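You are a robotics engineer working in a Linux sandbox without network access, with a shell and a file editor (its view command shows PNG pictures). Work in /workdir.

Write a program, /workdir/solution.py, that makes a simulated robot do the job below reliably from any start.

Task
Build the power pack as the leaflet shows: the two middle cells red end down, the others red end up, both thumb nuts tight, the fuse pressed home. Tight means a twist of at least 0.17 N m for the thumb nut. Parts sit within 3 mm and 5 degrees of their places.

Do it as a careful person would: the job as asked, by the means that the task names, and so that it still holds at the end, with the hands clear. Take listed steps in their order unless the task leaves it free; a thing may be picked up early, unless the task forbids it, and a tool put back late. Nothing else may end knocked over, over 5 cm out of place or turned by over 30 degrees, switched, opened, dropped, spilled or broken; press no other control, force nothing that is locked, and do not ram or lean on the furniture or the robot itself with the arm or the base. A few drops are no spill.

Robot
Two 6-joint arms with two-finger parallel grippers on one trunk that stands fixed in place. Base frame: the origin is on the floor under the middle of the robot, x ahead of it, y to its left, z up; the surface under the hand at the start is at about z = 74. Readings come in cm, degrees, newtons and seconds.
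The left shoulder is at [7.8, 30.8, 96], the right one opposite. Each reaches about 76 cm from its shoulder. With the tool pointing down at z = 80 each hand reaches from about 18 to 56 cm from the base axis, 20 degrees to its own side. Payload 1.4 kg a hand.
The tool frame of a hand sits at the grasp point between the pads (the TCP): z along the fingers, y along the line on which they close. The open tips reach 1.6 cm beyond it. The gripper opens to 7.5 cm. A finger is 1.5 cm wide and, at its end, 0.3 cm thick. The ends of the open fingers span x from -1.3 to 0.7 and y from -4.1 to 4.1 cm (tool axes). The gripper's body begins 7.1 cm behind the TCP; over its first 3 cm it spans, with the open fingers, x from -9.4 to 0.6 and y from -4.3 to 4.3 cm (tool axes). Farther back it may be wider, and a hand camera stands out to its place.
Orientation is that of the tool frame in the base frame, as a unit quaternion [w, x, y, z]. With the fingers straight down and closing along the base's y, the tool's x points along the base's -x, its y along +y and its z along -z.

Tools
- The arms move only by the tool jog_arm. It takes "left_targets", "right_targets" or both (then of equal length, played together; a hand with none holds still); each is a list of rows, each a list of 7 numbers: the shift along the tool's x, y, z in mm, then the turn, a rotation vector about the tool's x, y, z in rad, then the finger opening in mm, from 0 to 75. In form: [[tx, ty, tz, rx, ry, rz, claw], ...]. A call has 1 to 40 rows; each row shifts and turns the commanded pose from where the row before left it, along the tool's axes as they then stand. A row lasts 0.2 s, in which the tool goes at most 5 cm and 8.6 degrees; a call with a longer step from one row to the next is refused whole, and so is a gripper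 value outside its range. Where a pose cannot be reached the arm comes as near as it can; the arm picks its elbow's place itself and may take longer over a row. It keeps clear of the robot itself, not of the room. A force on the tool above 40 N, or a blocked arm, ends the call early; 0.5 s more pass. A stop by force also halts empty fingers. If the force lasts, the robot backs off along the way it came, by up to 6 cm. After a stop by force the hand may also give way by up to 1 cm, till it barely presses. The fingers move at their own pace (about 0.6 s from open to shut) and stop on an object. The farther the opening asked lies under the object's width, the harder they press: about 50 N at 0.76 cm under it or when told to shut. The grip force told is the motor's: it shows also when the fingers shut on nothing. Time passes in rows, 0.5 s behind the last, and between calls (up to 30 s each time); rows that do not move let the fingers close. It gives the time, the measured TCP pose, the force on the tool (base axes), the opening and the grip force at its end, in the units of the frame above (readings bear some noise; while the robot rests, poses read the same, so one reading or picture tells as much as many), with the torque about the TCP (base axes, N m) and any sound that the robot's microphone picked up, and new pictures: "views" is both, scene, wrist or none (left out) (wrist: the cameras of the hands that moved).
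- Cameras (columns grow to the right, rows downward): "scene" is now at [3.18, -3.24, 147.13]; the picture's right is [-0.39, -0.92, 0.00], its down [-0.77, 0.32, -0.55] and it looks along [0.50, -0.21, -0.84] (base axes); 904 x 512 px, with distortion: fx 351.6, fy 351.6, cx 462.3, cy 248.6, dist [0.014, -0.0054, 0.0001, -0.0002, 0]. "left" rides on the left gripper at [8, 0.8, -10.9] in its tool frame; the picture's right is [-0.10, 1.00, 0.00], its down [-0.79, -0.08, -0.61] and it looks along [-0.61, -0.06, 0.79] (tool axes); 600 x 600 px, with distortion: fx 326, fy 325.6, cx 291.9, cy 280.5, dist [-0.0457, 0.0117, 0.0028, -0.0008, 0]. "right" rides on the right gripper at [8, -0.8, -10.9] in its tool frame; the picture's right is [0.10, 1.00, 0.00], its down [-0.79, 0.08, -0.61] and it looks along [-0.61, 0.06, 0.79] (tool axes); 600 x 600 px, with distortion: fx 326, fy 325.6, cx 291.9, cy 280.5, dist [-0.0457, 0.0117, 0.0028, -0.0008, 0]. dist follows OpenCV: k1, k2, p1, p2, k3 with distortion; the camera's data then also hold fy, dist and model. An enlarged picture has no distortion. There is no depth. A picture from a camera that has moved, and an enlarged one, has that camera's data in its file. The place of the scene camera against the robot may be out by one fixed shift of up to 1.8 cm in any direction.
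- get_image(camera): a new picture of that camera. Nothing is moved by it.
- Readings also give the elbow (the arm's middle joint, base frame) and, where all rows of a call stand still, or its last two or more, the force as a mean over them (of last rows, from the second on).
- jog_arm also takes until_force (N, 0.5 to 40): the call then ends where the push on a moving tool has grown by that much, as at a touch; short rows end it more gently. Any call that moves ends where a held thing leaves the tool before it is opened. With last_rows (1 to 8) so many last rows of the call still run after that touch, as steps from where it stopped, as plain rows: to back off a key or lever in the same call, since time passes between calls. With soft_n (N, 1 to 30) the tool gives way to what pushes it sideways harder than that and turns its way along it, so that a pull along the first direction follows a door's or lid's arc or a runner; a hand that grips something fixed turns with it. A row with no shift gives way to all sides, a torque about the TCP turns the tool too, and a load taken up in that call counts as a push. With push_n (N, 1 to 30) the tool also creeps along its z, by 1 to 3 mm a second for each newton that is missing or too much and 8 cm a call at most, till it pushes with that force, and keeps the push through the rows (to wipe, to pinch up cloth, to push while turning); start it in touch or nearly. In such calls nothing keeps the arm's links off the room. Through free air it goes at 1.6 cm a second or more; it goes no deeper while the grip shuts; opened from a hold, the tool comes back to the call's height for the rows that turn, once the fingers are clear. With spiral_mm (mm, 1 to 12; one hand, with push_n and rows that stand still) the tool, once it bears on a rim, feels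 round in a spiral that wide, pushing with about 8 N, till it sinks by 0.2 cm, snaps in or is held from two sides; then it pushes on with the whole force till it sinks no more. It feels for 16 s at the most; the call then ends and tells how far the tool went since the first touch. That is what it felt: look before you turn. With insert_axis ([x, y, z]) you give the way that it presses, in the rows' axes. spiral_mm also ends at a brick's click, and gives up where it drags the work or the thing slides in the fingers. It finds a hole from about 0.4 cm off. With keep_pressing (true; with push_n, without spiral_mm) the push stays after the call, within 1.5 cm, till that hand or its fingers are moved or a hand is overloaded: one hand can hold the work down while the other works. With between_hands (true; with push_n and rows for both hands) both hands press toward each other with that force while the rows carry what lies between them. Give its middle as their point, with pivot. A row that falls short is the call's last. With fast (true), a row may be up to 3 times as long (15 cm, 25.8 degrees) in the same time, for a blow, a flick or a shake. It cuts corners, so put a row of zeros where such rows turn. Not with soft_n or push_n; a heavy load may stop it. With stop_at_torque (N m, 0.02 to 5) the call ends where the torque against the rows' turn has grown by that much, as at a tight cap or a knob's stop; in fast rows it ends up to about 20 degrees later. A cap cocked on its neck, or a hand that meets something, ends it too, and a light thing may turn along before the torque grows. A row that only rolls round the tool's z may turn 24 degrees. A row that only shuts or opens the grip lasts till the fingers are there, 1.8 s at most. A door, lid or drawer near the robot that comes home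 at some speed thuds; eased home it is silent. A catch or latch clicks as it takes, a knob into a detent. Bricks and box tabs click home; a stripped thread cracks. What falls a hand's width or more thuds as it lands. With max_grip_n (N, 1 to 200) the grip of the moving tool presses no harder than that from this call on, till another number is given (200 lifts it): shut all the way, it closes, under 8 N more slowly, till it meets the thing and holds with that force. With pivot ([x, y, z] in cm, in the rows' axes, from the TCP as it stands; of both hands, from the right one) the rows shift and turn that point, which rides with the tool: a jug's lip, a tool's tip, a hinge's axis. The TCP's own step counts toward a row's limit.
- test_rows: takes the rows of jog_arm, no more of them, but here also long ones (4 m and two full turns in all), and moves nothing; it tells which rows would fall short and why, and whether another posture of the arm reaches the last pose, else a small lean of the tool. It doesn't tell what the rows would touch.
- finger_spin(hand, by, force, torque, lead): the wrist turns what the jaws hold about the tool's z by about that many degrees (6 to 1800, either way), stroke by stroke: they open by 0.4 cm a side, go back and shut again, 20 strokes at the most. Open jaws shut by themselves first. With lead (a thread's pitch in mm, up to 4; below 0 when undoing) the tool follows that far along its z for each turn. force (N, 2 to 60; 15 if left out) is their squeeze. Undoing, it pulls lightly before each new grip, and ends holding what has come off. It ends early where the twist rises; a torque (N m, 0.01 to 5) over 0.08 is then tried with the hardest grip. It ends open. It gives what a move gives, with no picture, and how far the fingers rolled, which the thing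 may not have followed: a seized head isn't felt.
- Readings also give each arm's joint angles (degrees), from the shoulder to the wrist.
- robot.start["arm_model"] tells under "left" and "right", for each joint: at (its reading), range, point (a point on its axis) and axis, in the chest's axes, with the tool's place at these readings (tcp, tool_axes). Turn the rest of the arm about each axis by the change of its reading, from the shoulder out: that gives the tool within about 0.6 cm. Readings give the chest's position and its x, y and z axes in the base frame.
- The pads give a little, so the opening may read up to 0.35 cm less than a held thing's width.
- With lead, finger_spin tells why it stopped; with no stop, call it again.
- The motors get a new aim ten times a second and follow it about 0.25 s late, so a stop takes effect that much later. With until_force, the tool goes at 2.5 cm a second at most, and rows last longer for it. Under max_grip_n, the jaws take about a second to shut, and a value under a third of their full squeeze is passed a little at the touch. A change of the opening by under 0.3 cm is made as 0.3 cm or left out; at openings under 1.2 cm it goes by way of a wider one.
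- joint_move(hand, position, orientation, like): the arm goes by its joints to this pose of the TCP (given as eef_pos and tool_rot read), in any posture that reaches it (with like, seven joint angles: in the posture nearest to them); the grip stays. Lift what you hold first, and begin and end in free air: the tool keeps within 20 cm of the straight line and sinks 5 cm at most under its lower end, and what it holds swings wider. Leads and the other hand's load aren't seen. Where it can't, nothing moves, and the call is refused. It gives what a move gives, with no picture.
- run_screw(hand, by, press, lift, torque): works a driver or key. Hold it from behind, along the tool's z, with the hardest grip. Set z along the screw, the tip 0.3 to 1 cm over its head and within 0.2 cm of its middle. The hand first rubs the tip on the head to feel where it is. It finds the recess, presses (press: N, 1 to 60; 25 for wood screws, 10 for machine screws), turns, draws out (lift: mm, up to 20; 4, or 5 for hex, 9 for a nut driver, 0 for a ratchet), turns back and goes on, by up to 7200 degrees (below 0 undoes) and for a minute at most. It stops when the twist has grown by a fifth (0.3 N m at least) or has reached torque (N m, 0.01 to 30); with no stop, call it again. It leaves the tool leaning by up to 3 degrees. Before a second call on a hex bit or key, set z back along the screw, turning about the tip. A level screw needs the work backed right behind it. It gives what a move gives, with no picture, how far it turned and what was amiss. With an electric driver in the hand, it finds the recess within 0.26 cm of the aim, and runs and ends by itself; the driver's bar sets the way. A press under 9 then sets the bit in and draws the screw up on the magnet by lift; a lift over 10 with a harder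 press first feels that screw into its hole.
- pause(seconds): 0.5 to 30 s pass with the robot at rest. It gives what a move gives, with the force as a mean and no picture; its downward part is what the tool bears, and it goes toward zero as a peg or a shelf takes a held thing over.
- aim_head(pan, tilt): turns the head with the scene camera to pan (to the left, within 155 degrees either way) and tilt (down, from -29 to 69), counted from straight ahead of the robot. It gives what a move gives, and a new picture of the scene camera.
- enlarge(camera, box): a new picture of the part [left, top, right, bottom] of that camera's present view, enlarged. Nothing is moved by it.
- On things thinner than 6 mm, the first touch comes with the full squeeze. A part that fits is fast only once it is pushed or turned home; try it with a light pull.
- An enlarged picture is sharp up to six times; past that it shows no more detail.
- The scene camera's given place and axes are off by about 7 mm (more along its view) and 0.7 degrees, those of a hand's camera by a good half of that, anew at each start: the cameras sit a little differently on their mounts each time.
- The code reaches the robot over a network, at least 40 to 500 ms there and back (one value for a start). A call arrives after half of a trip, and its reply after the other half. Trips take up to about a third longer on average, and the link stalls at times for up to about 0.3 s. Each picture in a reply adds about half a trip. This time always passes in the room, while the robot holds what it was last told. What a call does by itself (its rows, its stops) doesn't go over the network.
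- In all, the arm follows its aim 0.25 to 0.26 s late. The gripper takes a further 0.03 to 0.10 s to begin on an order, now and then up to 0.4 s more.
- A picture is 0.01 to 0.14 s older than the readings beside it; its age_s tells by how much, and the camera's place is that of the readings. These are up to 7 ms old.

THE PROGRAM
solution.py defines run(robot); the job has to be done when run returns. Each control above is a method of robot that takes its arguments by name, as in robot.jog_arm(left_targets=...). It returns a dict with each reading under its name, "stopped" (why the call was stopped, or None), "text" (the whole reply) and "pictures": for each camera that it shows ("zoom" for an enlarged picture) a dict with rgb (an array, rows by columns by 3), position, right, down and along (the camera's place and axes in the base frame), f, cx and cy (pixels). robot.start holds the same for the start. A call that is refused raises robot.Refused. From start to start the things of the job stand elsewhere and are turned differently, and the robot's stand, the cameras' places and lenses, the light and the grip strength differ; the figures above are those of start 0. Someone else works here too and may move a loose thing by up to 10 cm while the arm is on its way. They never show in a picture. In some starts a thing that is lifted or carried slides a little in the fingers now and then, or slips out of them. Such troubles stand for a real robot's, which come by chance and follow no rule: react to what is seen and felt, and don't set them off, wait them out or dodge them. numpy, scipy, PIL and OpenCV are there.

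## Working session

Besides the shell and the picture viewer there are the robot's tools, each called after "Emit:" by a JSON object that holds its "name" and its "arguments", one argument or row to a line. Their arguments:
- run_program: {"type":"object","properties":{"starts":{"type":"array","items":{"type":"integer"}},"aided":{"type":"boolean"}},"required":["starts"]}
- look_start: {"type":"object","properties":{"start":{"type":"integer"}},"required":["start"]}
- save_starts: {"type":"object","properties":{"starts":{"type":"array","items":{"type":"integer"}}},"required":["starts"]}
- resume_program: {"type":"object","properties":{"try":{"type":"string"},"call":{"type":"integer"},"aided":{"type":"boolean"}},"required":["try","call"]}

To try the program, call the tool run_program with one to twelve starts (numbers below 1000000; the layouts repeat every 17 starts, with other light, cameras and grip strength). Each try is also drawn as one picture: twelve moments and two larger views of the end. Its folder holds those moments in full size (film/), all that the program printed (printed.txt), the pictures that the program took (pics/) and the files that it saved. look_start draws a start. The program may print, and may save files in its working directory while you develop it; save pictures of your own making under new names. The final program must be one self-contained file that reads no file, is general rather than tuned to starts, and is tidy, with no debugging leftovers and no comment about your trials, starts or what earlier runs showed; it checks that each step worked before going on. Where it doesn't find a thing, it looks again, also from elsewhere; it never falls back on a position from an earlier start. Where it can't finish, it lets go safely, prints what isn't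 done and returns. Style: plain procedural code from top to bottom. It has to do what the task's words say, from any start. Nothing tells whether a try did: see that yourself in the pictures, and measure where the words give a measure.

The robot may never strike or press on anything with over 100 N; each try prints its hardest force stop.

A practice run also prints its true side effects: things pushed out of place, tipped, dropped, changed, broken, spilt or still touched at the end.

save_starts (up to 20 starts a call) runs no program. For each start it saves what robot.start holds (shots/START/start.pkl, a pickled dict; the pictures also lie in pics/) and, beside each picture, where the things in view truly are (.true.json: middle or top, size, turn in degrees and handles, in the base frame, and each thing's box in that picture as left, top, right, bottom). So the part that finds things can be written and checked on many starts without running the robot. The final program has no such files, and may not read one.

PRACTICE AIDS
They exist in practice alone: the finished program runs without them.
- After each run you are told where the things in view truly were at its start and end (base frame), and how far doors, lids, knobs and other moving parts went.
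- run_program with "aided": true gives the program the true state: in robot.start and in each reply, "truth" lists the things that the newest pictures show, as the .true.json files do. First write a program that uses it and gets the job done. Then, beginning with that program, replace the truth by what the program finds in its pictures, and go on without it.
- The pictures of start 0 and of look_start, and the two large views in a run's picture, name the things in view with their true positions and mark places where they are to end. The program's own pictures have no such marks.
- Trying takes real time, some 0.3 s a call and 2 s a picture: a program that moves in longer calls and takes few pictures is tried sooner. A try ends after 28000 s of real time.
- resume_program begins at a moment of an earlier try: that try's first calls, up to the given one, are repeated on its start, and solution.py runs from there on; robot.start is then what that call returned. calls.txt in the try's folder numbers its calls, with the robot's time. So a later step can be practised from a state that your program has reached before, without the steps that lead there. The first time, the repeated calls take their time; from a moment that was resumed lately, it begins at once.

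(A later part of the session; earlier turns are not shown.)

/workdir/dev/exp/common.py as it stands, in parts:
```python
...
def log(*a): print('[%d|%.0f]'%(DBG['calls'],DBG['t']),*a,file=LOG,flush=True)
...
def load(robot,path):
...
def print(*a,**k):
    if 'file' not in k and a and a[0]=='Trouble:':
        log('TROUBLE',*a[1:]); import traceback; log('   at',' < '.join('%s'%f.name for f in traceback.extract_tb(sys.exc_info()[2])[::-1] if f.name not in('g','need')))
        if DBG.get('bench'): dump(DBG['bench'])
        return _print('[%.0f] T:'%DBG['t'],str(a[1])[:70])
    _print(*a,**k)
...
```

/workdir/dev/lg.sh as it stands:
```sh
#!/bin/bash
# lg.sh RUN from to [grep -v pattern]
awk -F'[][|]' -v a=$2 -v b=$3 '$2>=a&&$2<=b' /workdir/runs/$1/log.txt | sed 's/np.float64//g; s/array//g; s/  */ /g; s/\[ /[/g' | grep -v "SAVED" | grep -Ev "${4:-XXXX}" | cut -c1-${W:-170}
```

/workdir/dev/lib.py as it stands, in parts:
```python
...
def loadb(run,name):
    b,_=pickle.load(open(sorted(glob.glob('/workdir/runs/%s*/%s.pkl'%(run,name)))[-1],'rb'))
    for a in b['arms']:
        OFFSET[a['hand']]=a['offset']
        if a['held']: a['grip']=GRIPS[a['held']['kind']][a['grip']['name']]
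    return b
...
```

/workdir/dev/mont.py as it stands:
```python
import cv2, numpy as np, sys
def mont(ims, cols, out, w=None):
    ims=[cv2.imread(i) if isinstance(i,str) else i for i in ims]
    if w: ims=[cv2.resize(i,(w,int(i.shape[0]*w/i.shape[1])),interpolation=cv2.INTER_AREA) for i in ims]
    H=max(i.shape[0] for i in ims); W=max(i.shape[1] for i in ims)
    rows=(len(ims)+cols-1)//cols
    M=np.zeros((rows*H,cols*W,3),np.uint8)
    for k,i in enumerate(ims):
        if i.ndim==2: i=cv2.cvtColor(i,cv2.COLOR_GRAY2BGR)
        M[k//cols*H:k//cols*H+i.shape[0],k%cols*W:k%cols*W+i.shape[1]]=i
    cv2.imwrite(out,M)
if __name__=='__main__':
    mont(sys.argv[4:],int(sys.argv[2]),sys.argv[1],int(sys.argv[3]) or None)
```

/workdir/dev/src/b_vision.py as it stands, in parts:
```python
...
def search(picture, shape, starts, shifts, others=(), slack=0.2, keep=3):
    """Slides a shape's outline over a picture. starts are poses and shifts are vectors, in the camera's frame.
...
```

```bash
cd /workdir/dev; W=210 ./lg.sh 040_start39 20 60 "calib|pack score" | head -40; W=190 ./lg.sh 040_start38 0 900 | grep -E "PLAN|TROUBLE|grasp.*(board|fuse)|locate (board|fuse).*|> (pick_up|put_down|slide)" | grep -v "pick_up cell" | head -70
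```

```text
[29|73] found [('board', [41.6, 8.9, 75.0]), ('rest', [51.6, -23.2, 75.0]), ('wide cap', [40.0, -29.4, 74.6]), ('narrow cap', [53.4, -37.0, 74.6]), ('cell', [40.4, 23.4, 77.4]), ('cell', [33.7, 6.9, 77.4]), ('c
[29|73] == ready_base ()
[29|73] > hunt
[29|73] PLAN (([59.4, -3.4]), (-84.0), (102.0)) (([39.5, -4.5]), (-72.0), (1.8)) [('board', ([42., 9.])), ('nut', ([43., -11.]))] 11.9s
[29|73] > pick_up board left
[31|101] locate board True [0.99] moved [0.01 0.14 0.92] turn [-1.5 0.21 -0.4 ] at [41.56 9.05 74.55]
[34|108] grasp left board lean 0 miss [0.06 0.02 -0.05 0.2 0.06 0.34] w 1.1 q [-36. 45. 89. 45. -0. 68.]
[36|111] hold board score [0.67, 0.98] change [-0. -0.06 0.01 0.15 -0.12 0.3 ] vs grip [0.06 -0.06 -0.03 0.15 -0.06 0.3 ] w 1.1
[36|111] > put_down left board
[36|111] TROUBLE there is no place to put the board down
[36|111] at put_down < set_aside < ready_base < persist
[36|111] > clear_hands
[40|122] > survey
[45|123] locate rest True [0.94] moved [0.04 -0.02 -0.05] turn [0.16 0.08 0.06] at [51.61 -23.2 73.92]
[45|123] locate wide cap True [0.9] moved [0.06 -0.05 -0.1 ] turn [-0.06 0.32 -0.05] at [40.04 -29.46 73.89]
[45|123] locate narrow cap True [1.0] moved [0.08 -0.07 -0.11] turn [0.13 -0.09 -0.08] at [53.45 -37.06 73.86]
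[45|123] locate cell True [0.95] moved [0.05 0.03 -0.07] turn [0.08 0.03 4.93] at [40.47 23.42 74.1 ]
[45|123] locate cell True [0.92] moved [0.04 0.01 -0.05] turn [0. -0.16 13.42] at [33.74 6.93 74.13]
[45|123] locate cell True [0.96] moved [0.03 -0.01 -0.04] turn [-0.02 0.16 10.05] at [59.81 13.8 74.13]
[45|123] locate cell True [0.94] moved [-0.02 -0. -0.02] turn [0.07 0.37 -8.3 ] at [64.3 14.16 74.15]
[45|123] locate cell True [0.92] moved [0.03 -0.03 -0.03] turn [-0.24 0.1 -9.28] at [54.78 11.27 74.16]
[45|123] locate cell True [0.89] moved [0.03 -0.03 -0.04] turn [-0.31 0.04 7.16] at [49.38 15.95 74.15]
[45|123] locate holder True [0.99] moved [-0.04 -0.03 0.06] turn [0.05 0.08 -0.03] at [51.84 15.87 74.12]
[45|123] locate frame True [1.0] moved [0.01 -0. -0.01] turn [-0. -0.01 -0. ] at [34.13 18.01 73.99]
[45|123] locate fuse True [0.92] moved [0.09 -0.04 -0.2 ] turn [0.46 -0.04 0.04] at [33.64 -15.27 74.22]
[45|123] locate nut True [0.96] moved [0.05 -0.01 -0.07] turn [0.01 -0.38 -2.13] at [42.92 -11.44 73.92]
[45|123] locate nut True [0.94] moved [0.05 -0.02 -0.09] turn [0.17 -0.12 0.17] at [40.48 -16.56 73.9 ]
[45|123] found [] missing []
[45|123] PLAN (([59.4, -3.4]), (-84.0), (102.0)) (([39.5, -4.5]), (-72.0), (1.8)) [('nut', ([43., -11.]))] 4.5s
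[45|123] > put_down left board
[45|123] TROUBLE there is no place to put the board down
[45|123] at put_down < set_aside < ready_base < persist
[45|123] > clear_hands
[47|133] > survey
[52|134] locate rest True [0.93] moved [0.04 -0.03 -0.05] turn [0.17 0.12 0.08] at [51.61 -23.2 73.91]
[52|134] locate wide cap True [0.89] moved [0.04 -0.04 -0.06] turn [0. 0.27 -0.06] at [40.02 -29.45 73.93]
[52|134] locate narrow cap True [1.0] moved [0.08 -0.07 -0.11] turn [0.12 -0.14 -0.09] at [53.45 -37.06 73.86]
[52|134] locate cell True [0.96] moved [0.05 0.03 -0.07] turn [0.07 0.04 4.98] at [40.47 23.42 74.1 ]
[52|134] locate cell True [0.92] moved [0.04 0. -0.05] turn [0.01 -0.1 13.42] at [33.73 6.93 74.13]
[52|134] locate cell True [0.95] moved [0.02 -0.01 -0.04] turn [-0.01 0.17 9.99] at [59.81 13.8 74.14]
[29|76] PLAN (([54.7, 0.6]), (160.0), (91.6)) (([41., -6.]), (115.0), (1.7)) [('board', ([56., -16.])), ('cell', ([35., -7.])), ('nut', ([42., -5.]))] 12.9s
[36|113] > put_down right cell
[41|124] PLAN (([54.7, 0.6]), (160.0), (91.6)) (([41., -6.]), (115.0), (1.7)) [('board', ([56., -16.])), ('nut', ([42., -5.]))] 7.3s
[41|124] > pick_up nut right
[50|148] > put_down right nut
[55|160] PLAN (([54.7, 0.6]), (160.0), (91.6)) (([41., -6.]), (115.0), (1.7)) [('board', ([56., -16.]))] 6.0s
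[55|160] > pick_up board right
[57|171] locate board True [0.92] moved [0.09 -0.05 -0.37] turn [-0.15 0.09 0.3 ] at [55.7 -16.06 74.83]
[61|180] grasp right board lean 10 miss [-0.64 0.42 -0.09 -0.83 -1.26 0.29] w 2.6 q [15. 69. 42. 63. 5. 33.]
[61|180] TROUBLE the fingers do not get round the board
[70|190] locate board True [0.89] moved [-0.14 0. 0.4 ] turn [0.24 -0.04 0.23] at [55.55 -16.06 75.23]
[70|190] locate fuse True [0.89] moved [0.06 -0.03 -0.05] turn [1.09 0.03 -0.3 ] at [43.38 -31.11 74.41]
[70|190] PLAN (([54.7, 0.6]), (160.0), (91.6)) (([38. , -1.5]), (90.0), (1.3)) [('cell', ([34., 7.])), ('nut', ([39., 7.]))] 6.1s
[78|215] > put_down left cell
[83|228] PLAN (([54.7, 0.6]), (160.0), (91.6)) (([38. , -1.5]), (90.0), (1.3)) [('nut', ([39., 7.]))] 5.8s
[83|228] > pick_up nut left
[92|250] > put_down left nut
[97|262] PLAN (([54.7, 0.6]), (160.0), (91.6)) (([38. , -1.5]), (90.0), (1.3)) [] 5.6s
[97|262] > slide_base
[106|294] PLAN (([38.7, -1.6]), (91.0), (2.0)) [] [] 0.5s
[188|497] TROUBLE there is no room for the fingers round the cell
[197|508] locate board True [0.89] moved [-0.14 0. 0.4 ] turn [0.34 0.05 0.24] at [55.55 -16.06 75.22]
[197|508] locate fuse True [0.89] moved [0.06 -0.03 -0.04] turn [1.09 0.04 -0.3 ] at [43.38 -31.11 74.41]
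[258|632] > pick_up frame left
[284|682] > pick_up wide cap right
[314|745] > pick_up narrow cap right
[331|777] > pick_up board right
[333|782] locate board True [0.88] moved [0.13 -0.12 -0.04] turn [0.46 0.2 0.45] at [55.83 -16.18 74.79]
[337|791] grasp right board lean 10 miss [1.2 0.94 1.59 -2.32 1.63 0.59] w 4.8 q [17. 69. 37. 66. -8. -54.]
[337|791] TROUBLE the fingers do not get round the board
[346|802] locate board True [0.9] moved [-0.95 0.17 0.41] turn [-0.02 -0.07 -0.51] at [54.88 -16.01 75.2 ]
[346|802] locate fuse True [0.89] moved [0.06 -0.03 -0.05] turn [1.05 0.08 -0.27] at [43.38 -31.11 74.41]
[346|802] > pick_up board right
[348|808] locate board True [0.91] moved [0.26 -0.25 -0.43] turn [-0.13 0.31 0.1 ] at [55.14 -16.26 74.77]
[352|818] grasp right board lean 20 miss [0.93 0.74 0.74 -1.31 0.84 0.17] w 4.82 q [14. 58. 60. 49. -17. -55.]
[352|818] TROUBLE the fingers do not get round the board
[361|829] locate board True [0.89] moved [-0.22 0.26 0.42] turn [-0.08 -0.43 -0.14] at [54.91 -16. 75.19]
[361|829] locate fuse True [0.89] moved [0.06 -0.03 -0.05] turn [1.1 0.06 -0.32] at [43.38 -31.11 74.41]
[361|829] > pick_up board right
[363|836] locate board True [0.9] moved [-0.03 0.01 -0. ] turn [0.22 -0.28 0.01] at [55.1 -16.25 74.77]
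[367|845] grasp right board lean 10 miss [1.01 0.91 0.95 -1.86 1.04 0.47] w 4.8 q [17. 67. 42. 63. -8. -54.]
[367|845] TROUBLE the fingers do not get round the board
[376|856] locate board True [0.89] moved [-0.2 0.25 0.44] turn [-0.28 -0.16 -0.14] at [54.9 -16. 75.21]
[376|856] locate fuse True [0.89] moved [0.06 -0.03 -0.05] turn [1.01 0.07 -0.32] at [43.38 -31.11 74.4 ]
[376|856] > pick_up board right
[378|863] locate board True [0.91] moved [0.03 0.02 -0.01] turn [-0.21 0.17 0.02] at [55.14 -16.23 74.76]
[382|872] grasp right board lean 20 miss [0.99 0.64 0.47 -1.27 0.59 0.82] w 4.8 q [14. 59. 60. 49. -16. -56.]
[382|872] TROUBLE the fingers do not get round the board
[391|883] locate board True [0.9] moved [-0.16 0.21 0.44] turn [-0.04 -0.34 -0.29] at [54.98 -16.01 75.2 ]
[391|883] locate fuse True [0.89] moved [0.06 -0.03 -0.05] turn [1.05 0.09 -0.32] at [43.38 -31.11 74.41]
[391|883] > pick_up board right
[393|890] locate board True [0.89] moved [0.06 0.09 -0.03] turn [-0.01 0.18 -0.03] at [55.2 -16.14 74.73]
[398|901] grasp right board lean 30 miss [0.4 0.24 0.1 -0.41 0.06 0.22] w 3.32 q [11. 53. 73. 37. -25. -56.]
[428|960] > pick_up nut right
[530|1254] > pick_up nut left
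[637|1558] > pick_up fuse right
[640|1568] locate fuse True [0.93] moved [-0.33 0.11 0.08] turn [0.35 0.1 0.52] at [42.99 -30.97 74.54]
[644|1578] grasp right fuse lean 0 miss [0.05 -0.63 -0.14 0.25 -0.03 0.06] w 4.24 q [-3. 42. 102. 36. 1. 44.]
[644|1578] TROUBLE the fingers do not get round the fuse
[653|1587] locate fuse True [0.91] moved [0.47 -0.03 -0.06] turn [0.93 -0.02 -0.5 ] at [43.46 -31. 74.48]
[653|1587] > pick_up fuse right
[655|1594] locate fuse True [0.94] moved [0.16 0.17 -0.09] turn [-0.03 0.4 -0.07] at [43.15 -30.79 74.45]
[659|1603] grasp right fuse lean 10 miss [0.43 -0.68 0.67 0.8 0.46 0.25] w 4.26 q [0. 35. 111. 26. 8. 46.]
[659|1603] TROUBLE the fingers do not get round the fuse
[668|1613] locate fuse True [0.92] moved [0.36 -0.24 -0.04] turn [0.9 -0.36 -0.44] at [43.51 -31.03 74.4 ]
[668|1613] > pick_up fuse right
[670|1619] locate fuse True [0.92] moved [-0.14 -0.12 0.18] turn [-0.13 -0.31 0.64] at [43.01 -30.91 74.62]
[675|1630] grasp right fuse lean -10 miss [0.09 -0.37 0.01 0.07 0.23 0.18] w 2.78 q [-6. 48. 91. 48. -5. 41.]
[685|1651] grasp left fuse lean 10 miss [-0.18 -0.55 0.06 0.56 -0.06 -0.01] w 2.26 q [-37. -3. 141. -10. 8. -75.]
[685|1651] TROUBLE the fingers do not get round the fuse
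```

```bash
cd /workdir/dev; cat show.py; ls ../runs/040_start39/*.jpg | head -20
```

```text
import sys,glob,cv2
sys.path.insert(0,'/workdir/dev')
from mont import mont
run=sorted(glob.glob('/workdir/runs/*%s*'%sys.argv[1]))[-1]
fs=[]
for a in sys.argv[2:]:
    if a.isdigit(): fs+=glob.glob(run+'/d%03d_*.jpg'%int(a))
    elif '-' in a and a.replace('-','').isdigit(): 
        x,y=map(int,a.split('-')); fs+=[f for k in range(x,y+1) for f in glob.glob(run+'/d%03d_*.jpg'%k)]
    else: fs+=sorted(glob.glob(run+'/'+a))
print([f.split('/')[-1] for f in fs])
n=len(fs); cols=1 if n==1 else 2 if n<=4 else 3 if n<=9 else 4
mont([cv2.imread(f) for f in fs],cols,'/workdir/dev/a.png',{1:800,2:560,3:430,4:350}[cols])
../runs/040_start39/d001_29.jpg
../runs/040_start39/d002_31.jpg
../runs/040_start39/d003_45.jpg
../runs/040_start39/d004_52.jpg
../runs/040_start39/d005_59.jpg
../runs/040_start39/d006_66.jpg
../runs/040_start39/d007_73.jpg
../runs/040_start39/d008_80.jpg
```

```bash
cd /workdir/dev; ls ../runs/040_start38/*.jpg | grep -E "_(29|333|640|68[0-9]).jpg"; python3 show.py 040_start38 'd*_29.jpg' 'd*_333.jpg' 'd*_640.jpg' 'd*_68[0-5].jpg'; grep SAVED ../runs/040_start38/log.txt | tr '\n' ' ' | sed 's/SAVED//g; s/call//g; s/\[[0-9|]*\]//g'
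```

```text
../runs/040_start38/d001_29.jpg
../runs/040_start38/d078_333.jpg
../runs/040_start38/d141_640.jpg
['d001_29.jpg', 'd078_333.jpg', 'd141_640.jpg']
  s0  29   t61  61   s1  106   s2  133   s3  163   s4  186   t188  188   s5  214   s6  233   s7  258   s8  284   s9  314   s10  331   t337  337   t352  352   t367  367   t382  382   s11  428   s12  455   s13  530   s14  549   s15  637   t644  644   t659  659   t685  685   s16  785 
```

View /workdir/dev/a.png

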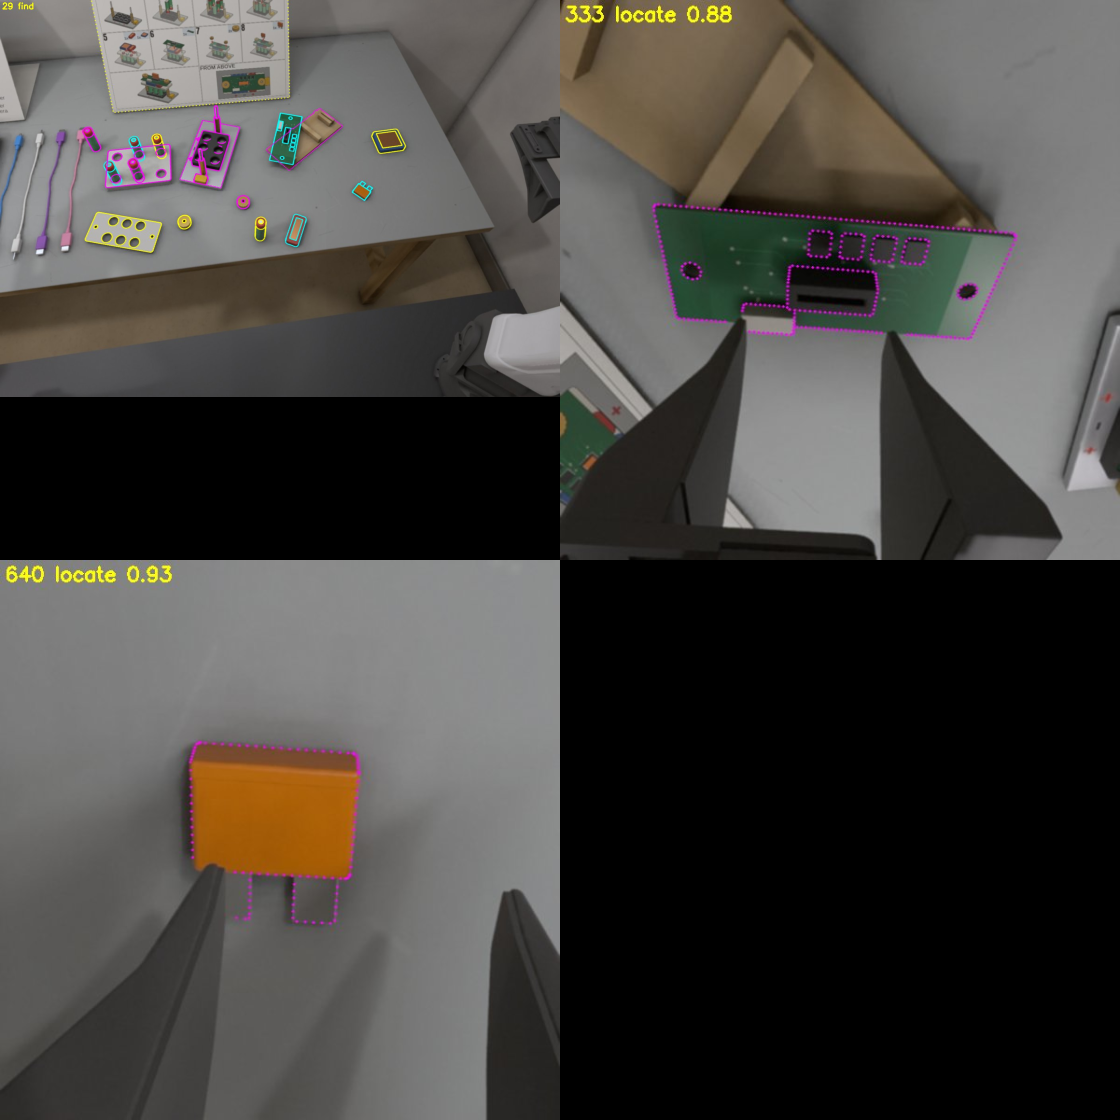

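```bash
cd /workdir/dev; cat > an36.py <<'EOF'
from lib import *
import re
run=sys.argv[1]
names=[m.group(1) for l in open(sorted(glob.glob('/workdir/runs/%s*/log.txt'%run))[-1]) for m in [re.search(r'SAVED (\w+)',l)] if m]
for n in names:
    b=loadb(run,n); print(n.ljust(5),*[('%s sag'%a['hand'][0],a['sag'].round(1),'band',a['band'].round(1)) for a in b['arms']])
EOF
python3 an36.py 040_start38 | sed "s/array//g; s/[(),']//g; s/  */ /g"; W=170 ./lg.sh 040_start38 590 690 "P 6|pack score|locate (rest|holder)|found"
```

```text
s0 r sag [0. 0.3 0.1 0.1 0.1 0.1] band [0.4 0.8 0.9 0.7 0.7 0.6] l sag [-0.3 0.5 -0.2 -0. -0.1 -0.4] band [0.4 0.8 0.8 0.5 0.7 0.6]
t61 r sag [-0. -0.4 0.3 -0.6 -0. 0.2] band [0.4 0.7 0.8 0.7 0.7 0.5] l sag [-0.3 0.5 -0.2 -0. -0.1 -0.4] band [0.4 0.8 0.8 0.5 0.7 0.6]
s1 r sag [ 0.9 1.1 -1.1 0.1 0.9 0.8] band [0.6 0.8 0.9 0.5 0.9 0.6] l sag [-0.2 0.6 -0.1 0.2 0. -0.1] band [0.4 0.6 0.7 0.7 0.6 0.5]
s2 r sag [ 0.7 1.3 -1.3 0.8 -1.3 -0.5] band [0.5 0.8 0.8 0.6 1.1 0.6] l sag [-0.3 -0.1 0.3 0.3 0. -0.4] band [0.5 0.6 0.8 0.8 0.6 0.6]
s3 r sag [ 0.5 1.7 -1.7 1.4 -1.1 -0. ] band [0.6 0.9 0.7 0.7 1.1 0.4] l sag [-0.2 0.5 0.2 0.1 -0. -0. ] band [0.5 0.8 0.7 0.9 0.7 0.6]
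s4 r sag [ 1. 2.1 -1.7 1.1 -0.7 0.4] band [0.6 0.9 0.7 0.7 1.1 0.5] l sag [-0.3 0.4 -0.9 0.6 0.3 -0.1] band [0.4 0.9 0.7 0.7 0.6 0.6]
t188 r sag [ 1. 2.1 -1.7 1.1 -0.7 0.4] band [0.6 0.9 0.7 0.7 1.1 0.5] l sag [ 0.2 0.9 -1.3 0.7 -0. -0. ] band [0.3 0.8 0.6 0.8 0.6 0.6]
s5 r sag [ 1. 2.1 -1.7 1.1 -0.7 0.4] band [0.6 0.9 0.7 0.7 1.1 0.5] l sag [-0.1 0.4 -0.3 0.5 0.1 -0.1] band [0.3 0.8 0.6 0.7 0.6 0.6]
s6 r sag [ 1. 2.1 -1.7 1.1 -0.7 0.4] band [0.6 0.9 0.7 0.7 1.1 0.5] l sag [-0.3 0.3 -0.1 0.3 0. -0.3] band [0.3 0.8 0.7 0.7 0.6 0.6]
s7 r sag [ 1. 2.1 -1.7 1.1 -0.7 0.4] band [0.6 0.9 0.7 0.7 1.1 0.5] l sag [-0.2 0.4 -0.2 0.4 0.1 -0.3] band [0.3 0.8 0.7 0.6 0.6 0.6]
s8 r sag [ 1. 2.1 -1.7 1.1 -0.7 0.4] band [0.6 0.9 0.7 0.7 1.1 0.5] l sag [-0. 0. 0.2 0.1 0. -0.3] band [0.3 0.8 0.8 0.6 0.6 0.5]
s9 r sag [ 0.4 1.7 -1.6 1.3 -1.1 -0.5] band [0.5 1. 0.6 0.5 1. 0.5] l sag [-0.2 -0.1 0. 0.4 0.1 -0.1] band [0.3 0.8 0.8 0.6 0.6 0.5]
s10 r sag [ 0.6 2. -2. 1.3 -1.4 -0.5] band [0.6 0.9 0.7 0.6 0.9 0.4] l sag [-0.2 -0.1 0. 0.4 0.1 -0.1] band [0.3 0.8 0.8 0.6 0.6 0.5]
t337 r sag [ 0.5 1.5 -1.5 0.5 -0.9 -0.1] band [0.6 0.8 0.6 0.6 0.8 0.5] l sag [-0.2 -0.1 0. 0.4 0.1 -0.1] band [0.3 0.8 0.8 0.6 0.6 0.5]
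t352 r sag [ 0.8 -0.9 -0.2 -1. -1.3 -0.1] band [0.4 0.7 0.5 0.7 0.9 0.7] l sag [-0.2 -0.1 0. 0.4 0.1 -0.1] band [0.3 0.8 0.8 0.6 0.6 0.5]
t367 r sag [ 0.6 -0.3 -0.4 -0.6 -1.7 -0.6] band [0.3 0.8 0.4 0.8 1. 0.7] l sag [-0.2 -0.1 0. 0.4 0.1 -0.1] band [0.3 0.8 0.8 0.6 0.6 0.5]
t382 r sag [ 0.5 -0.5 -0.3 -0.8 -1.8 -0.5] band [0.2 0.7 0.4 0.7 1.1 0.9] l sag [-0.2 -0.1 0. 0.4 0.1 -0.1] band [0.3 0.8 0.8 0.6 0.6 0.5]
s11 r sag [ 0.6 -1. 0.8 -2.6 -0.3 -0.8] band [0.2 0.8 0.6 0.7 1. 0.8] l sag [-0.2 -0.1 0. 0.4 0.1 -0.1] band [0.3 0.8 0.8 0.6 0.6 0.5]
s12 r sag [ 0.5 -1.3 0.7 -2.2 -0.4 -0.6] band [0.3 0.9 0.7 0.7 1. 0.7] l sag [-0.2 -0.1 0. 0.4 0.1 -0.1] band [0.3 0.8 0.8 0.6 0.6 0.5]
s13 r sag [ 0.4 -1.6 0.6 -2.1 0.6 -0.9] band [0.3 0.7 0.7 0.7 0.8 0.6] l sag [-0.2 -0.1 0. 0.4 0.1 -0.1] band [0.3 0.8 0.8 0.6 0.6 0.5]
s14 r sag [-0. -1.1 1.1 -2.6 0.1 -1.4] band [0.2 0.8 0.7 0.7 0.9 0.7] l sag [-0. 0.1 -0.1 0.3 0.1 -0.2] band [0.4 0.8 0.8 0.6 0.6 0.5]
s15 r sag [-0. -1.1 1.1 -2.6 0.1 -1.4] band [0.2 0.8 0.7 0.7 0.9 0.7] l sag [-0.1 -0.2 0.5 0. 0.1 -0.1] band [0.4 0.9 0.7 0.5 0.6 0.5]
t644 r sag [ 0.4 -0. -0.4 -1.7 -1.3 -0.4] band [0.2 0.8 0.7 0.8 1.1 0.7] l sag [ 0.2 -0.1 0.2 0. -0.1 0.1] band [0.3 0.9 0.7 0.5 0.5 0.5]
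t659 r sag [ 0.4 0.3 -0.4 -1.7 -1.4 -0.3] band [0.2 0.8 0.7 0.8 1.1 0.6] l sag [ 0.2 -0.1 0.2 0. -0.1 0.1] band [0.3 0.9 0.7 0.5 0.5 0.5]
t685 r sag [ 0.7 -0.2 -0.9 -1.6 -1.5 -0.7] band [0.3 0.6 0.7 0.8 1. 0.5] l sag [-0.2 0. 0. 0.1 -0.1 -0.4] band [0.3 0.9 0.7 0.6 0.5 0.4]
s16 r sag [-0.3 0.2 0.1 -2.8 -1.7 -1.4] band [0.2 0.7 0.6 0.9 1.1 0.4] l sag [-0. -0.1 0.9 -0.6 0.1 -0.1] band [0.2 0.9 0.5 0.5 0.6 0.4]
[598|1459] swing [376. 152.] P 0.0 at 152.2 w 3.96 off [-0.04 0.04 -0.18] [2.5, -2.4, 0.3] T 0.02
[599|1459] nut left 0.097 [38.45 -1.62] 90.5 []
[610|1490] swing [376. 152.] P 0.0 at 152.1 w 3.86 off [0.01 0.17 0.16] [1.3, 0.0, -0.4] T -0.05
[611|1490] nut left 0.040 [38.4 -1.59] 90.5 []
[622|1523] swing [376. 152.] P 0.0 at 151.6 w 3.84 off [-0.04 -0.11 0.1 ] [3.4, -1.5, -0.8] T 0.04
[623|1523] nut left -0.040 [38.44 -1.54] 90.8 []
[630|1542] swing [302. 302.] P 16 at 300.8 w 2.16 off [-0.23 -0.08 0.37] [4.4, -4.0, 15.9] T 0.19
[631|1544] swing [302. 302.] P 26 at 301.1 w 2.16 off [-0.2 -0.1 0.56] [-3.0, 2.1, 21.4] T 0.14
[632|1546] swing [302. 306.] P 26 at 304.0 w 2.16 off [-0.26 -0.13 0.55] [0.0, 0.4, 23.2] T 0.27
[633|1548] swing [306. 310.] P 26 at 307.5 w 2.16 off [-0.24 -0.1 0.55] [-1.0, -0.6, 22.1] T 0.39
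[635|1555] swing [307. 152.] P 0.0 at 152.2 w 3.86 off [-0.05 0.04 -0.11] [-0.4, -0.4, -0.5] T 0.0
[636|1555] nut left -0.036 [38.22 -1.62] 88.7 [0.25, 0.27, 0.39]
[637|1558] == seat_part fuse
[637|1558] > pick_up fuse right
[640|1568] locate fuse True [0.93] moved [-0.33 0.11 0.08] turn [0.35 0.1 0.52] at [42.99 -30.97 74.54]
[644|1578] grasp right fuse lean 0 miss [0.05 -0.63 -0.14 0.25 -0.03 0.06] w 4.24 q [-3. 42. 102. 36. 1. 44.]
[644|1578] TROUBLE the fingers do not get round the fuse
[644|1578] at grasp < grasp < pick_up < fetch < seat_part < persist
[644|1578] > clear_hands
[648|1586] > survey
[653|1587] locate fuse True [0.91] moved [0.47 -0.03 -0.06] turn [0.93 -0.02 -0.5 ] at [43.46 -31. 74.48]
[653|1587] > pick_up fuse right
[655|1594] locate fuse True [0.94] moved [0.16 0.17 -0.09] turn [-0.03 0.4 -0.07] at [43.15 -30.79 74.45]
[659|1603] grasp right fuse lean 10 miss [0.43 -0.68 0.67 0.8 0.46 0.25] w 4.26 q [0. 35. 111. 26. 8. 46.]
[659|1603] TROUBLE the fingers do not get round the fuse
[659|1603] at grasp < grasp < pick_up < fetch < seat_part < persist
[659|1603] > clear_hands
[663|1612] > survey
[668|1613] locate fuse True [0.92] moved [0.36 -0.24 -0.04] turn [0.9 -0.36 -0.44] at [43.51 -31.03 74.4 ]
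[668|1613] > pick_up fuse right
[670|1619] locate fuse True [0.92] moved [-0.14 -0.12 0.18] turn [-0.13 -0.31 0.64] at [43.01 -30.91 74.62]
[675|1630] grasp right fuse lean -10 miss [0.09 -0.37 0.01 0.07 0.23 0.18] w 2.78 q [-6. 48. 91. 48. -5. 41.]
[677|1632] hold fuse score [0.74, 0.97] change [-0.07 0. 0.01 -0.05 0.31 0.34] vs grip [0.02 0. 0.02 -0.05 0.55 0.34] w 2.78
[677|1632] > hand_over right None
[679|1636] hold fuse score [0.98] change [0. 0. -0. 0. -0. 0.] vs grip [0.02 0. 0.02 -0.05 0.55 0.34] w 2.78
[685|1651] grasp left fuse lean 10 miss [-0.18 -0.55 0.06 0.56 -0.06 -0.01] w 2.26 q [-37. -3. 141. -10. 8. -75.]
[685|1651] TROUBLE the fingers do not get round the fuse
[685|1651] at grasp < grasp < hand_over < fetch < seat_part < persist
[685|1651] > clear_hands
[689|1663] > survey
```

```bash
cd /workdir/dev; W=200 ./lg.sh 040_start38 55 110 "locate|found|hold" | head -40; grep -h -E "STOP|TEXT" ../runs/040_*/log.txt | cut -c1-220 | head -20; python3 an36.py 040_start37 | sed "s/array//g; s/[(),']//g; s/  */ /g; s/band \[[^]]*\]//g"; python3 an36.py 040_start34 | sed "s/array//g; s/[(),']//g; s/  */ /g; s/band \[[^]]*\]//g" | tail -5
```

```text
[55|160] PLAN (([54.7, 0.6]), (160.0), (91.6)) (([41., -6.]), (115.0), (1.7)) [('board', ([56., -16.]))] 6.0s
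[55|160] > pick_up board right
[61|180] grasp right board lean 10 miss [-0.64 0.42 -0.09 -0.83 -1.26 0.29] w 2.6 q [15. 69. 42. 63. 5. 33.]
[61|180] TROUBLE the fingers do not get round the board
[61|180] at grasp < grasp < pick_up < set_aside < ready_base < persist
[61|180] > clear_hands
[65|189] > survey
[70|190] > hunt
[70|190] PLAN (([54.7, 0.6]), (160.0), (91.6)) (([38. , -1.5]), (90.0), (1.3)) [('cell', ([34., 7.])), ('nut', ([39., 7.]))] 6.1s
[70|190] > pick_up cell left
[76|213] grasp left cell lean 10 miss [0.06 -0.02 0.17 -0. 0.21 0.38] w 1.7 q [-39. 32. 106. 33. 1. 5.]
[78|215] > put_down left cell
[83|228] PLAN (([54.7, 0.6]), (160.0), (91.6)) (([38. , -1.5]), (90.0), (1.3)) [('nut', ([39., 7.]))] 5.8s
[83|228] > pick_up nut left
[90|248] grasp left nut lean 10 miss [0.07 -0.12 0.23 -0.3 0.27 0.08] w 2.2 q [-34. 42. 98. 31. -5. -35.]
[92|250] > put_down left nut
[97|262] PLAN (([54.7, 0.6]), (160.0), (91.6)) (([38. , -1.5]), (90.0), (1.3)) [] 5.6s
[97|262] > slide_base
[99|276] pack score [0.81] change [0.06 -0.04 -0.07 0.65 -0.03 -0.2 ]
[102|283] grasp left base lean 10 miss [-0.09 -0.13 0.15 -0.08 -0.19 0.06] w 1.1 q [-32. 67. 44. 60. 4. 17.]
[106|294] pack score [0.76] change [0.28 -0.24 0.1 0.38 0.66 0.05]
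[106|294] PLAN (([38.7, -1.6]), (91.0), (2.0)) [] [] 0.5s
[106|294] == seat_part middle cell 1
[106|294] > pick_up cell left
[551|1378] TEXT heard: snap
[69|195] STOP jog_arm stopped in row 6 (right hand): the held thing left the tool; the commanded pose is now the measured one
[528|1272] TEXT heard: snap
[780|1849] TEXT heard: snap
s0 r sag [ 0. 0.3 -0. 0.2 0.1 0.1]  l sag [0. 0. 0.1 0. 0. 0.1] 
s1 r sag [ 0. 0.3 -0. 0.2 0.1 0.1]  l sag [-0.3 0.2 0. 0. -0. -0.1] 
s2 r sag [-0.1 0.3 0. 0.2 0.3 0.1]  l sag [ 0.1 0.2 0.3 0.1 -0. 0.1] 
t70 r sag [-0.1 0.2 0.1 0.2 0.3 -0.2]  l sag [ 0.1 0.2 0.3 0.1 -0. 0.1] 
s3 r sag [-0.1 0.7 0.2 0.3 0.2 -0.7]  l sag [-0.2 0.2 0.4 0.2 -0.1 -0.3] 
s4 r sag [ 0.3 0.4 0.3 0.2 0.7 -0.2]  l sag [-0.1 -0.1 0.5 -0.1 0.1 0. ] 
s5 r sag [ 0.3 0.4 0.3 0.2 0.7 -0.2]  l sag [-0.1 -0. 0.6 -0.2 0.3 -0.3] 
s6 r sag [ 0. 0.7 -0. 0.4 0.2 -0.1]  l sag [ 0.1 0.1 0.2 0.1 0.1 -0.1] 
s7 r sag [ 0.3 0.7 -0.5 0.4 0.2 0.2]  l sag [-0.2 0.3 -0.1 0.5 0.7 -0.1] 
s8 r sag [ 0.3 0.7 -0.5 0.4 0.2 0.2]  l sag [ 0. 0. 0.4 -0.1 0.5 0. ] 
s9 r sag [-0.1 0.7 0. 0.2 0.2 -0.1]  l sag [ 0.2 0.3 -0.1 0.2 0.3 0.1] 
t230 r sag [-0.2 0.4 -0. 0.6 0.2 -0.4]  l sag [ 0.2 0.3 -0.1 0.2 0.3 0.1] 
s10 r sag [-0.1 0.6 0.2 0.2 0.2 -0.2]  l sag [ 0.2 0.3 -0.1 0.2 0.3 0.1] 
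s11 r sag [-0.1 0.6 0.4 0.2 -0.1 -0.3]  l sag [ 0.2 0.3 -0.1 0.2 0.3 0.1] 
s12 r sag [-0. 0.7 0.1 0.2 0.1 -0.1]  l sag [ 0.2 0.3 -0.1 0.2 0.3 0.1] 
s13 r sag [-0.1 0.6 -0. 0.3 -0.4 -0.4]  l sag [ 0.2 0.3 -0.1 0.2 0.3 0.1] 
s14 r sag [-0. 0.6 0.1 0.2 -0.4 -0.5]  l sag [ 0.2 0.3 -0.1 0.2 0.3 0.1] 
s15 r sag [-0. 0.4 0.6 0. -0.4 -0.4]  l sag [ 0.2 0.3 -0.1 0.2 0.3 0.1] 
s16 r sag [-0.1 0.8 -0.4 0.4 0.3 -0.2]  l sag [ 0. -0.4 0.4 0.2 0.4 -0.2] 
s12 r sag [ 0.4 0.3 -0.4 0.5 0. 0.4]  l sag [ 0.2 0.3 -0.1 0.3 0.1 0.1] 
s13 r sag [ 0.4 0.3 -0.4 0.5 0. 0.4]  l sag [ 0. 0.5 -1.1 0.8 0.1 -0. ] 
s14 r sag [ 0.3 0.3 0. 0.3 -0.3 -0. ]  l sag [-0.4 0.1 -0.8 0.6 0.1 -0.4] 
s15 r sag [ 0.3 0.2 0.2 0.2 -0.3 -0.1]  l sag [-0.4 0.1 -0.8 0.6 0.1 -0.4] 
s16 r sag [ 0. 0.5 -0.3 0.6 0. 0. ]  l sag [-0.1 1.3 -2. 1.7 -0. -0. ] 
```

```bash
cd /workdir/dev; python3 - <<'EOF'
from lib import *
s=pickle.load(open(sorted(glob.glob('/workdir/shots/*/start.pkl'))[0],'rb'))
m=s['arm_model']['right']
for j in (m['joints'] if 'joints' in m else m): print(j if isinstance(j,dict) else (j,m[j]))
for n in ('s0','t61','s1'):
    b=loadb('040_start38',n); a=b['arms'][0]; print(n,'q',a['q'],'aim',a['aim'],'off',a['offset'],'q-off-aim',a['q']-a['offset']-a['aim'])
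b=loadb('040_start34','s16'); print(b['arms'][1]['offset'])
EOF
sed -n 55,70p ../runs/040_start38/calls.txt
```

```text
('at', [20.07, 18.84, 0.0, 86.59, 74.2, 89.33, 19.57])
('range', [[-148.0, 173.0], [-88.0, 118.0], [0.0, 0.0], [2.0, 175.0], [-88.0, 88.0], [2.0, 178.0], [-118.0, 118.0]])
('point', [[6.0, -30.0, -4.09], [7.88, -29.31, 0.0], [7.88, -29.31, 0.0], [15.88, -26.39, 24.99], [39.57, -17.74, 24.25], [43.32, -16.37, 16.88], [39.62, -17.67, 13.32]])
('axis', [[0.0, 0.0, 1.0], [-0.3431, 0.9393, 0.0], [0.0, 0.0, 0.0], [-0.3431, 0.9393, 0.0], [-0.3431, 0.9393, 0.0], [-0.9393, -0.3431, -0.0065], [0.002, 0.0132, -0.9999]])
('slides', [False, False, False, False, False, False, False])
('tcp', [35.25, -17.54, 0.22])
('tool_axes', [[-1.0, -0.0087, -0.0021], [-0.0087, 0.9999, 0.0132], [0.002, 0.0132, -0.9999]])
s0 q [-34.58  -3.43 103.41  80.29  -0.01 -36.19] aim [-35.41  -4.18 103.84  81.94   0.14 -38.95] off [ 0.84  0.29 -0.33 -1.85 -0.2   2.78] q-off-aim [-0.    0.47 -0.1   0.19  0.06 -0.02]
t61 q [14.76 68.6  42.24 62.63  5.16 33.2 ] aim [13.92 69.03 41.09 64.36  5.38 30.37] off [ 0.84  0.29 -0.33 -1.85 -0.2   2.78] q-off-aim [-0.   -0.72  1.48  0.12 -0.02  0.05]
s1 q [-35.64  -2.88 101.45  79.62   2.32 -36.1 ] aim [-37.64  -4.9  104.9   81.55  -0.26 -39.8 ] off [ 0.84  0.29 -0.33 -1.85 -0.2   2.78] q-off-aim [ 1.16  1.74 -3.12 -0.09  2.78  0.91]
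[ 0.    0.46 -0.06  0.91 -3.27 -1.09]
55 160.2 s jog_arm
56 170.6 s jog_arm
57 170.8 s enlarge
58 173.4 s jog_arm
59 175.9 s jog_arm
60 178.2 s jog_arm
61 180.4 s jog_arm
62 181.3 s jog_arm
63 184.2 s jog_arm
64 185.1 s jog_arm
65 189.3 s jog_arm
66 190.5 s aim_head
67 190.8 s enlarge
68 191.1 s enlarge
69 191.5 s enlarge
70 191.9 s enlarge
```

```bash
cd /workdir/dev; ls; wc -l src/*.py
```

```text
a.png
an1.pkl
an1.py
an10.py
an10b.py
an11.py
an12.pkl
an12.py
an13.py
an14.py
an15.py
an16.py
an17.py
an18.py
an19.py
an2.pkl
an2.py
an20.py
an21.py
an22.py
an23.py
an24.py
an25.py
an26.py
an27.py
an28.pkl
an28.py
an29.py
an3.py
an30.pkl
an30.py
an31.py
an32.py
an33.py
an34.py
an35.py
an36.py
an4.py
an5.py
an6.py
an7.py
an8.py
an9.py
b.png
benches.pkl
build.sh
c.png
dims.py
exp
layouts.py
lg.sh
lib.py
meas.py
mk_benches.py
mont.py
rs.sh
show.py
src
    61 src/a_math.py
   273 src/b_vision.py
    84 src/c_models.py
    70 src/d_kin.py
   210 src/e_arm.py
   143 src/f_calib.py
   240 src/g_scene.py
   279 src/h_plan.py
   202 src/i_hand.py
   172 src/j_build.py
   112 src/k_nut.py
   108 src/l_base.py
   127 src/m_run.py
  2081 total
```

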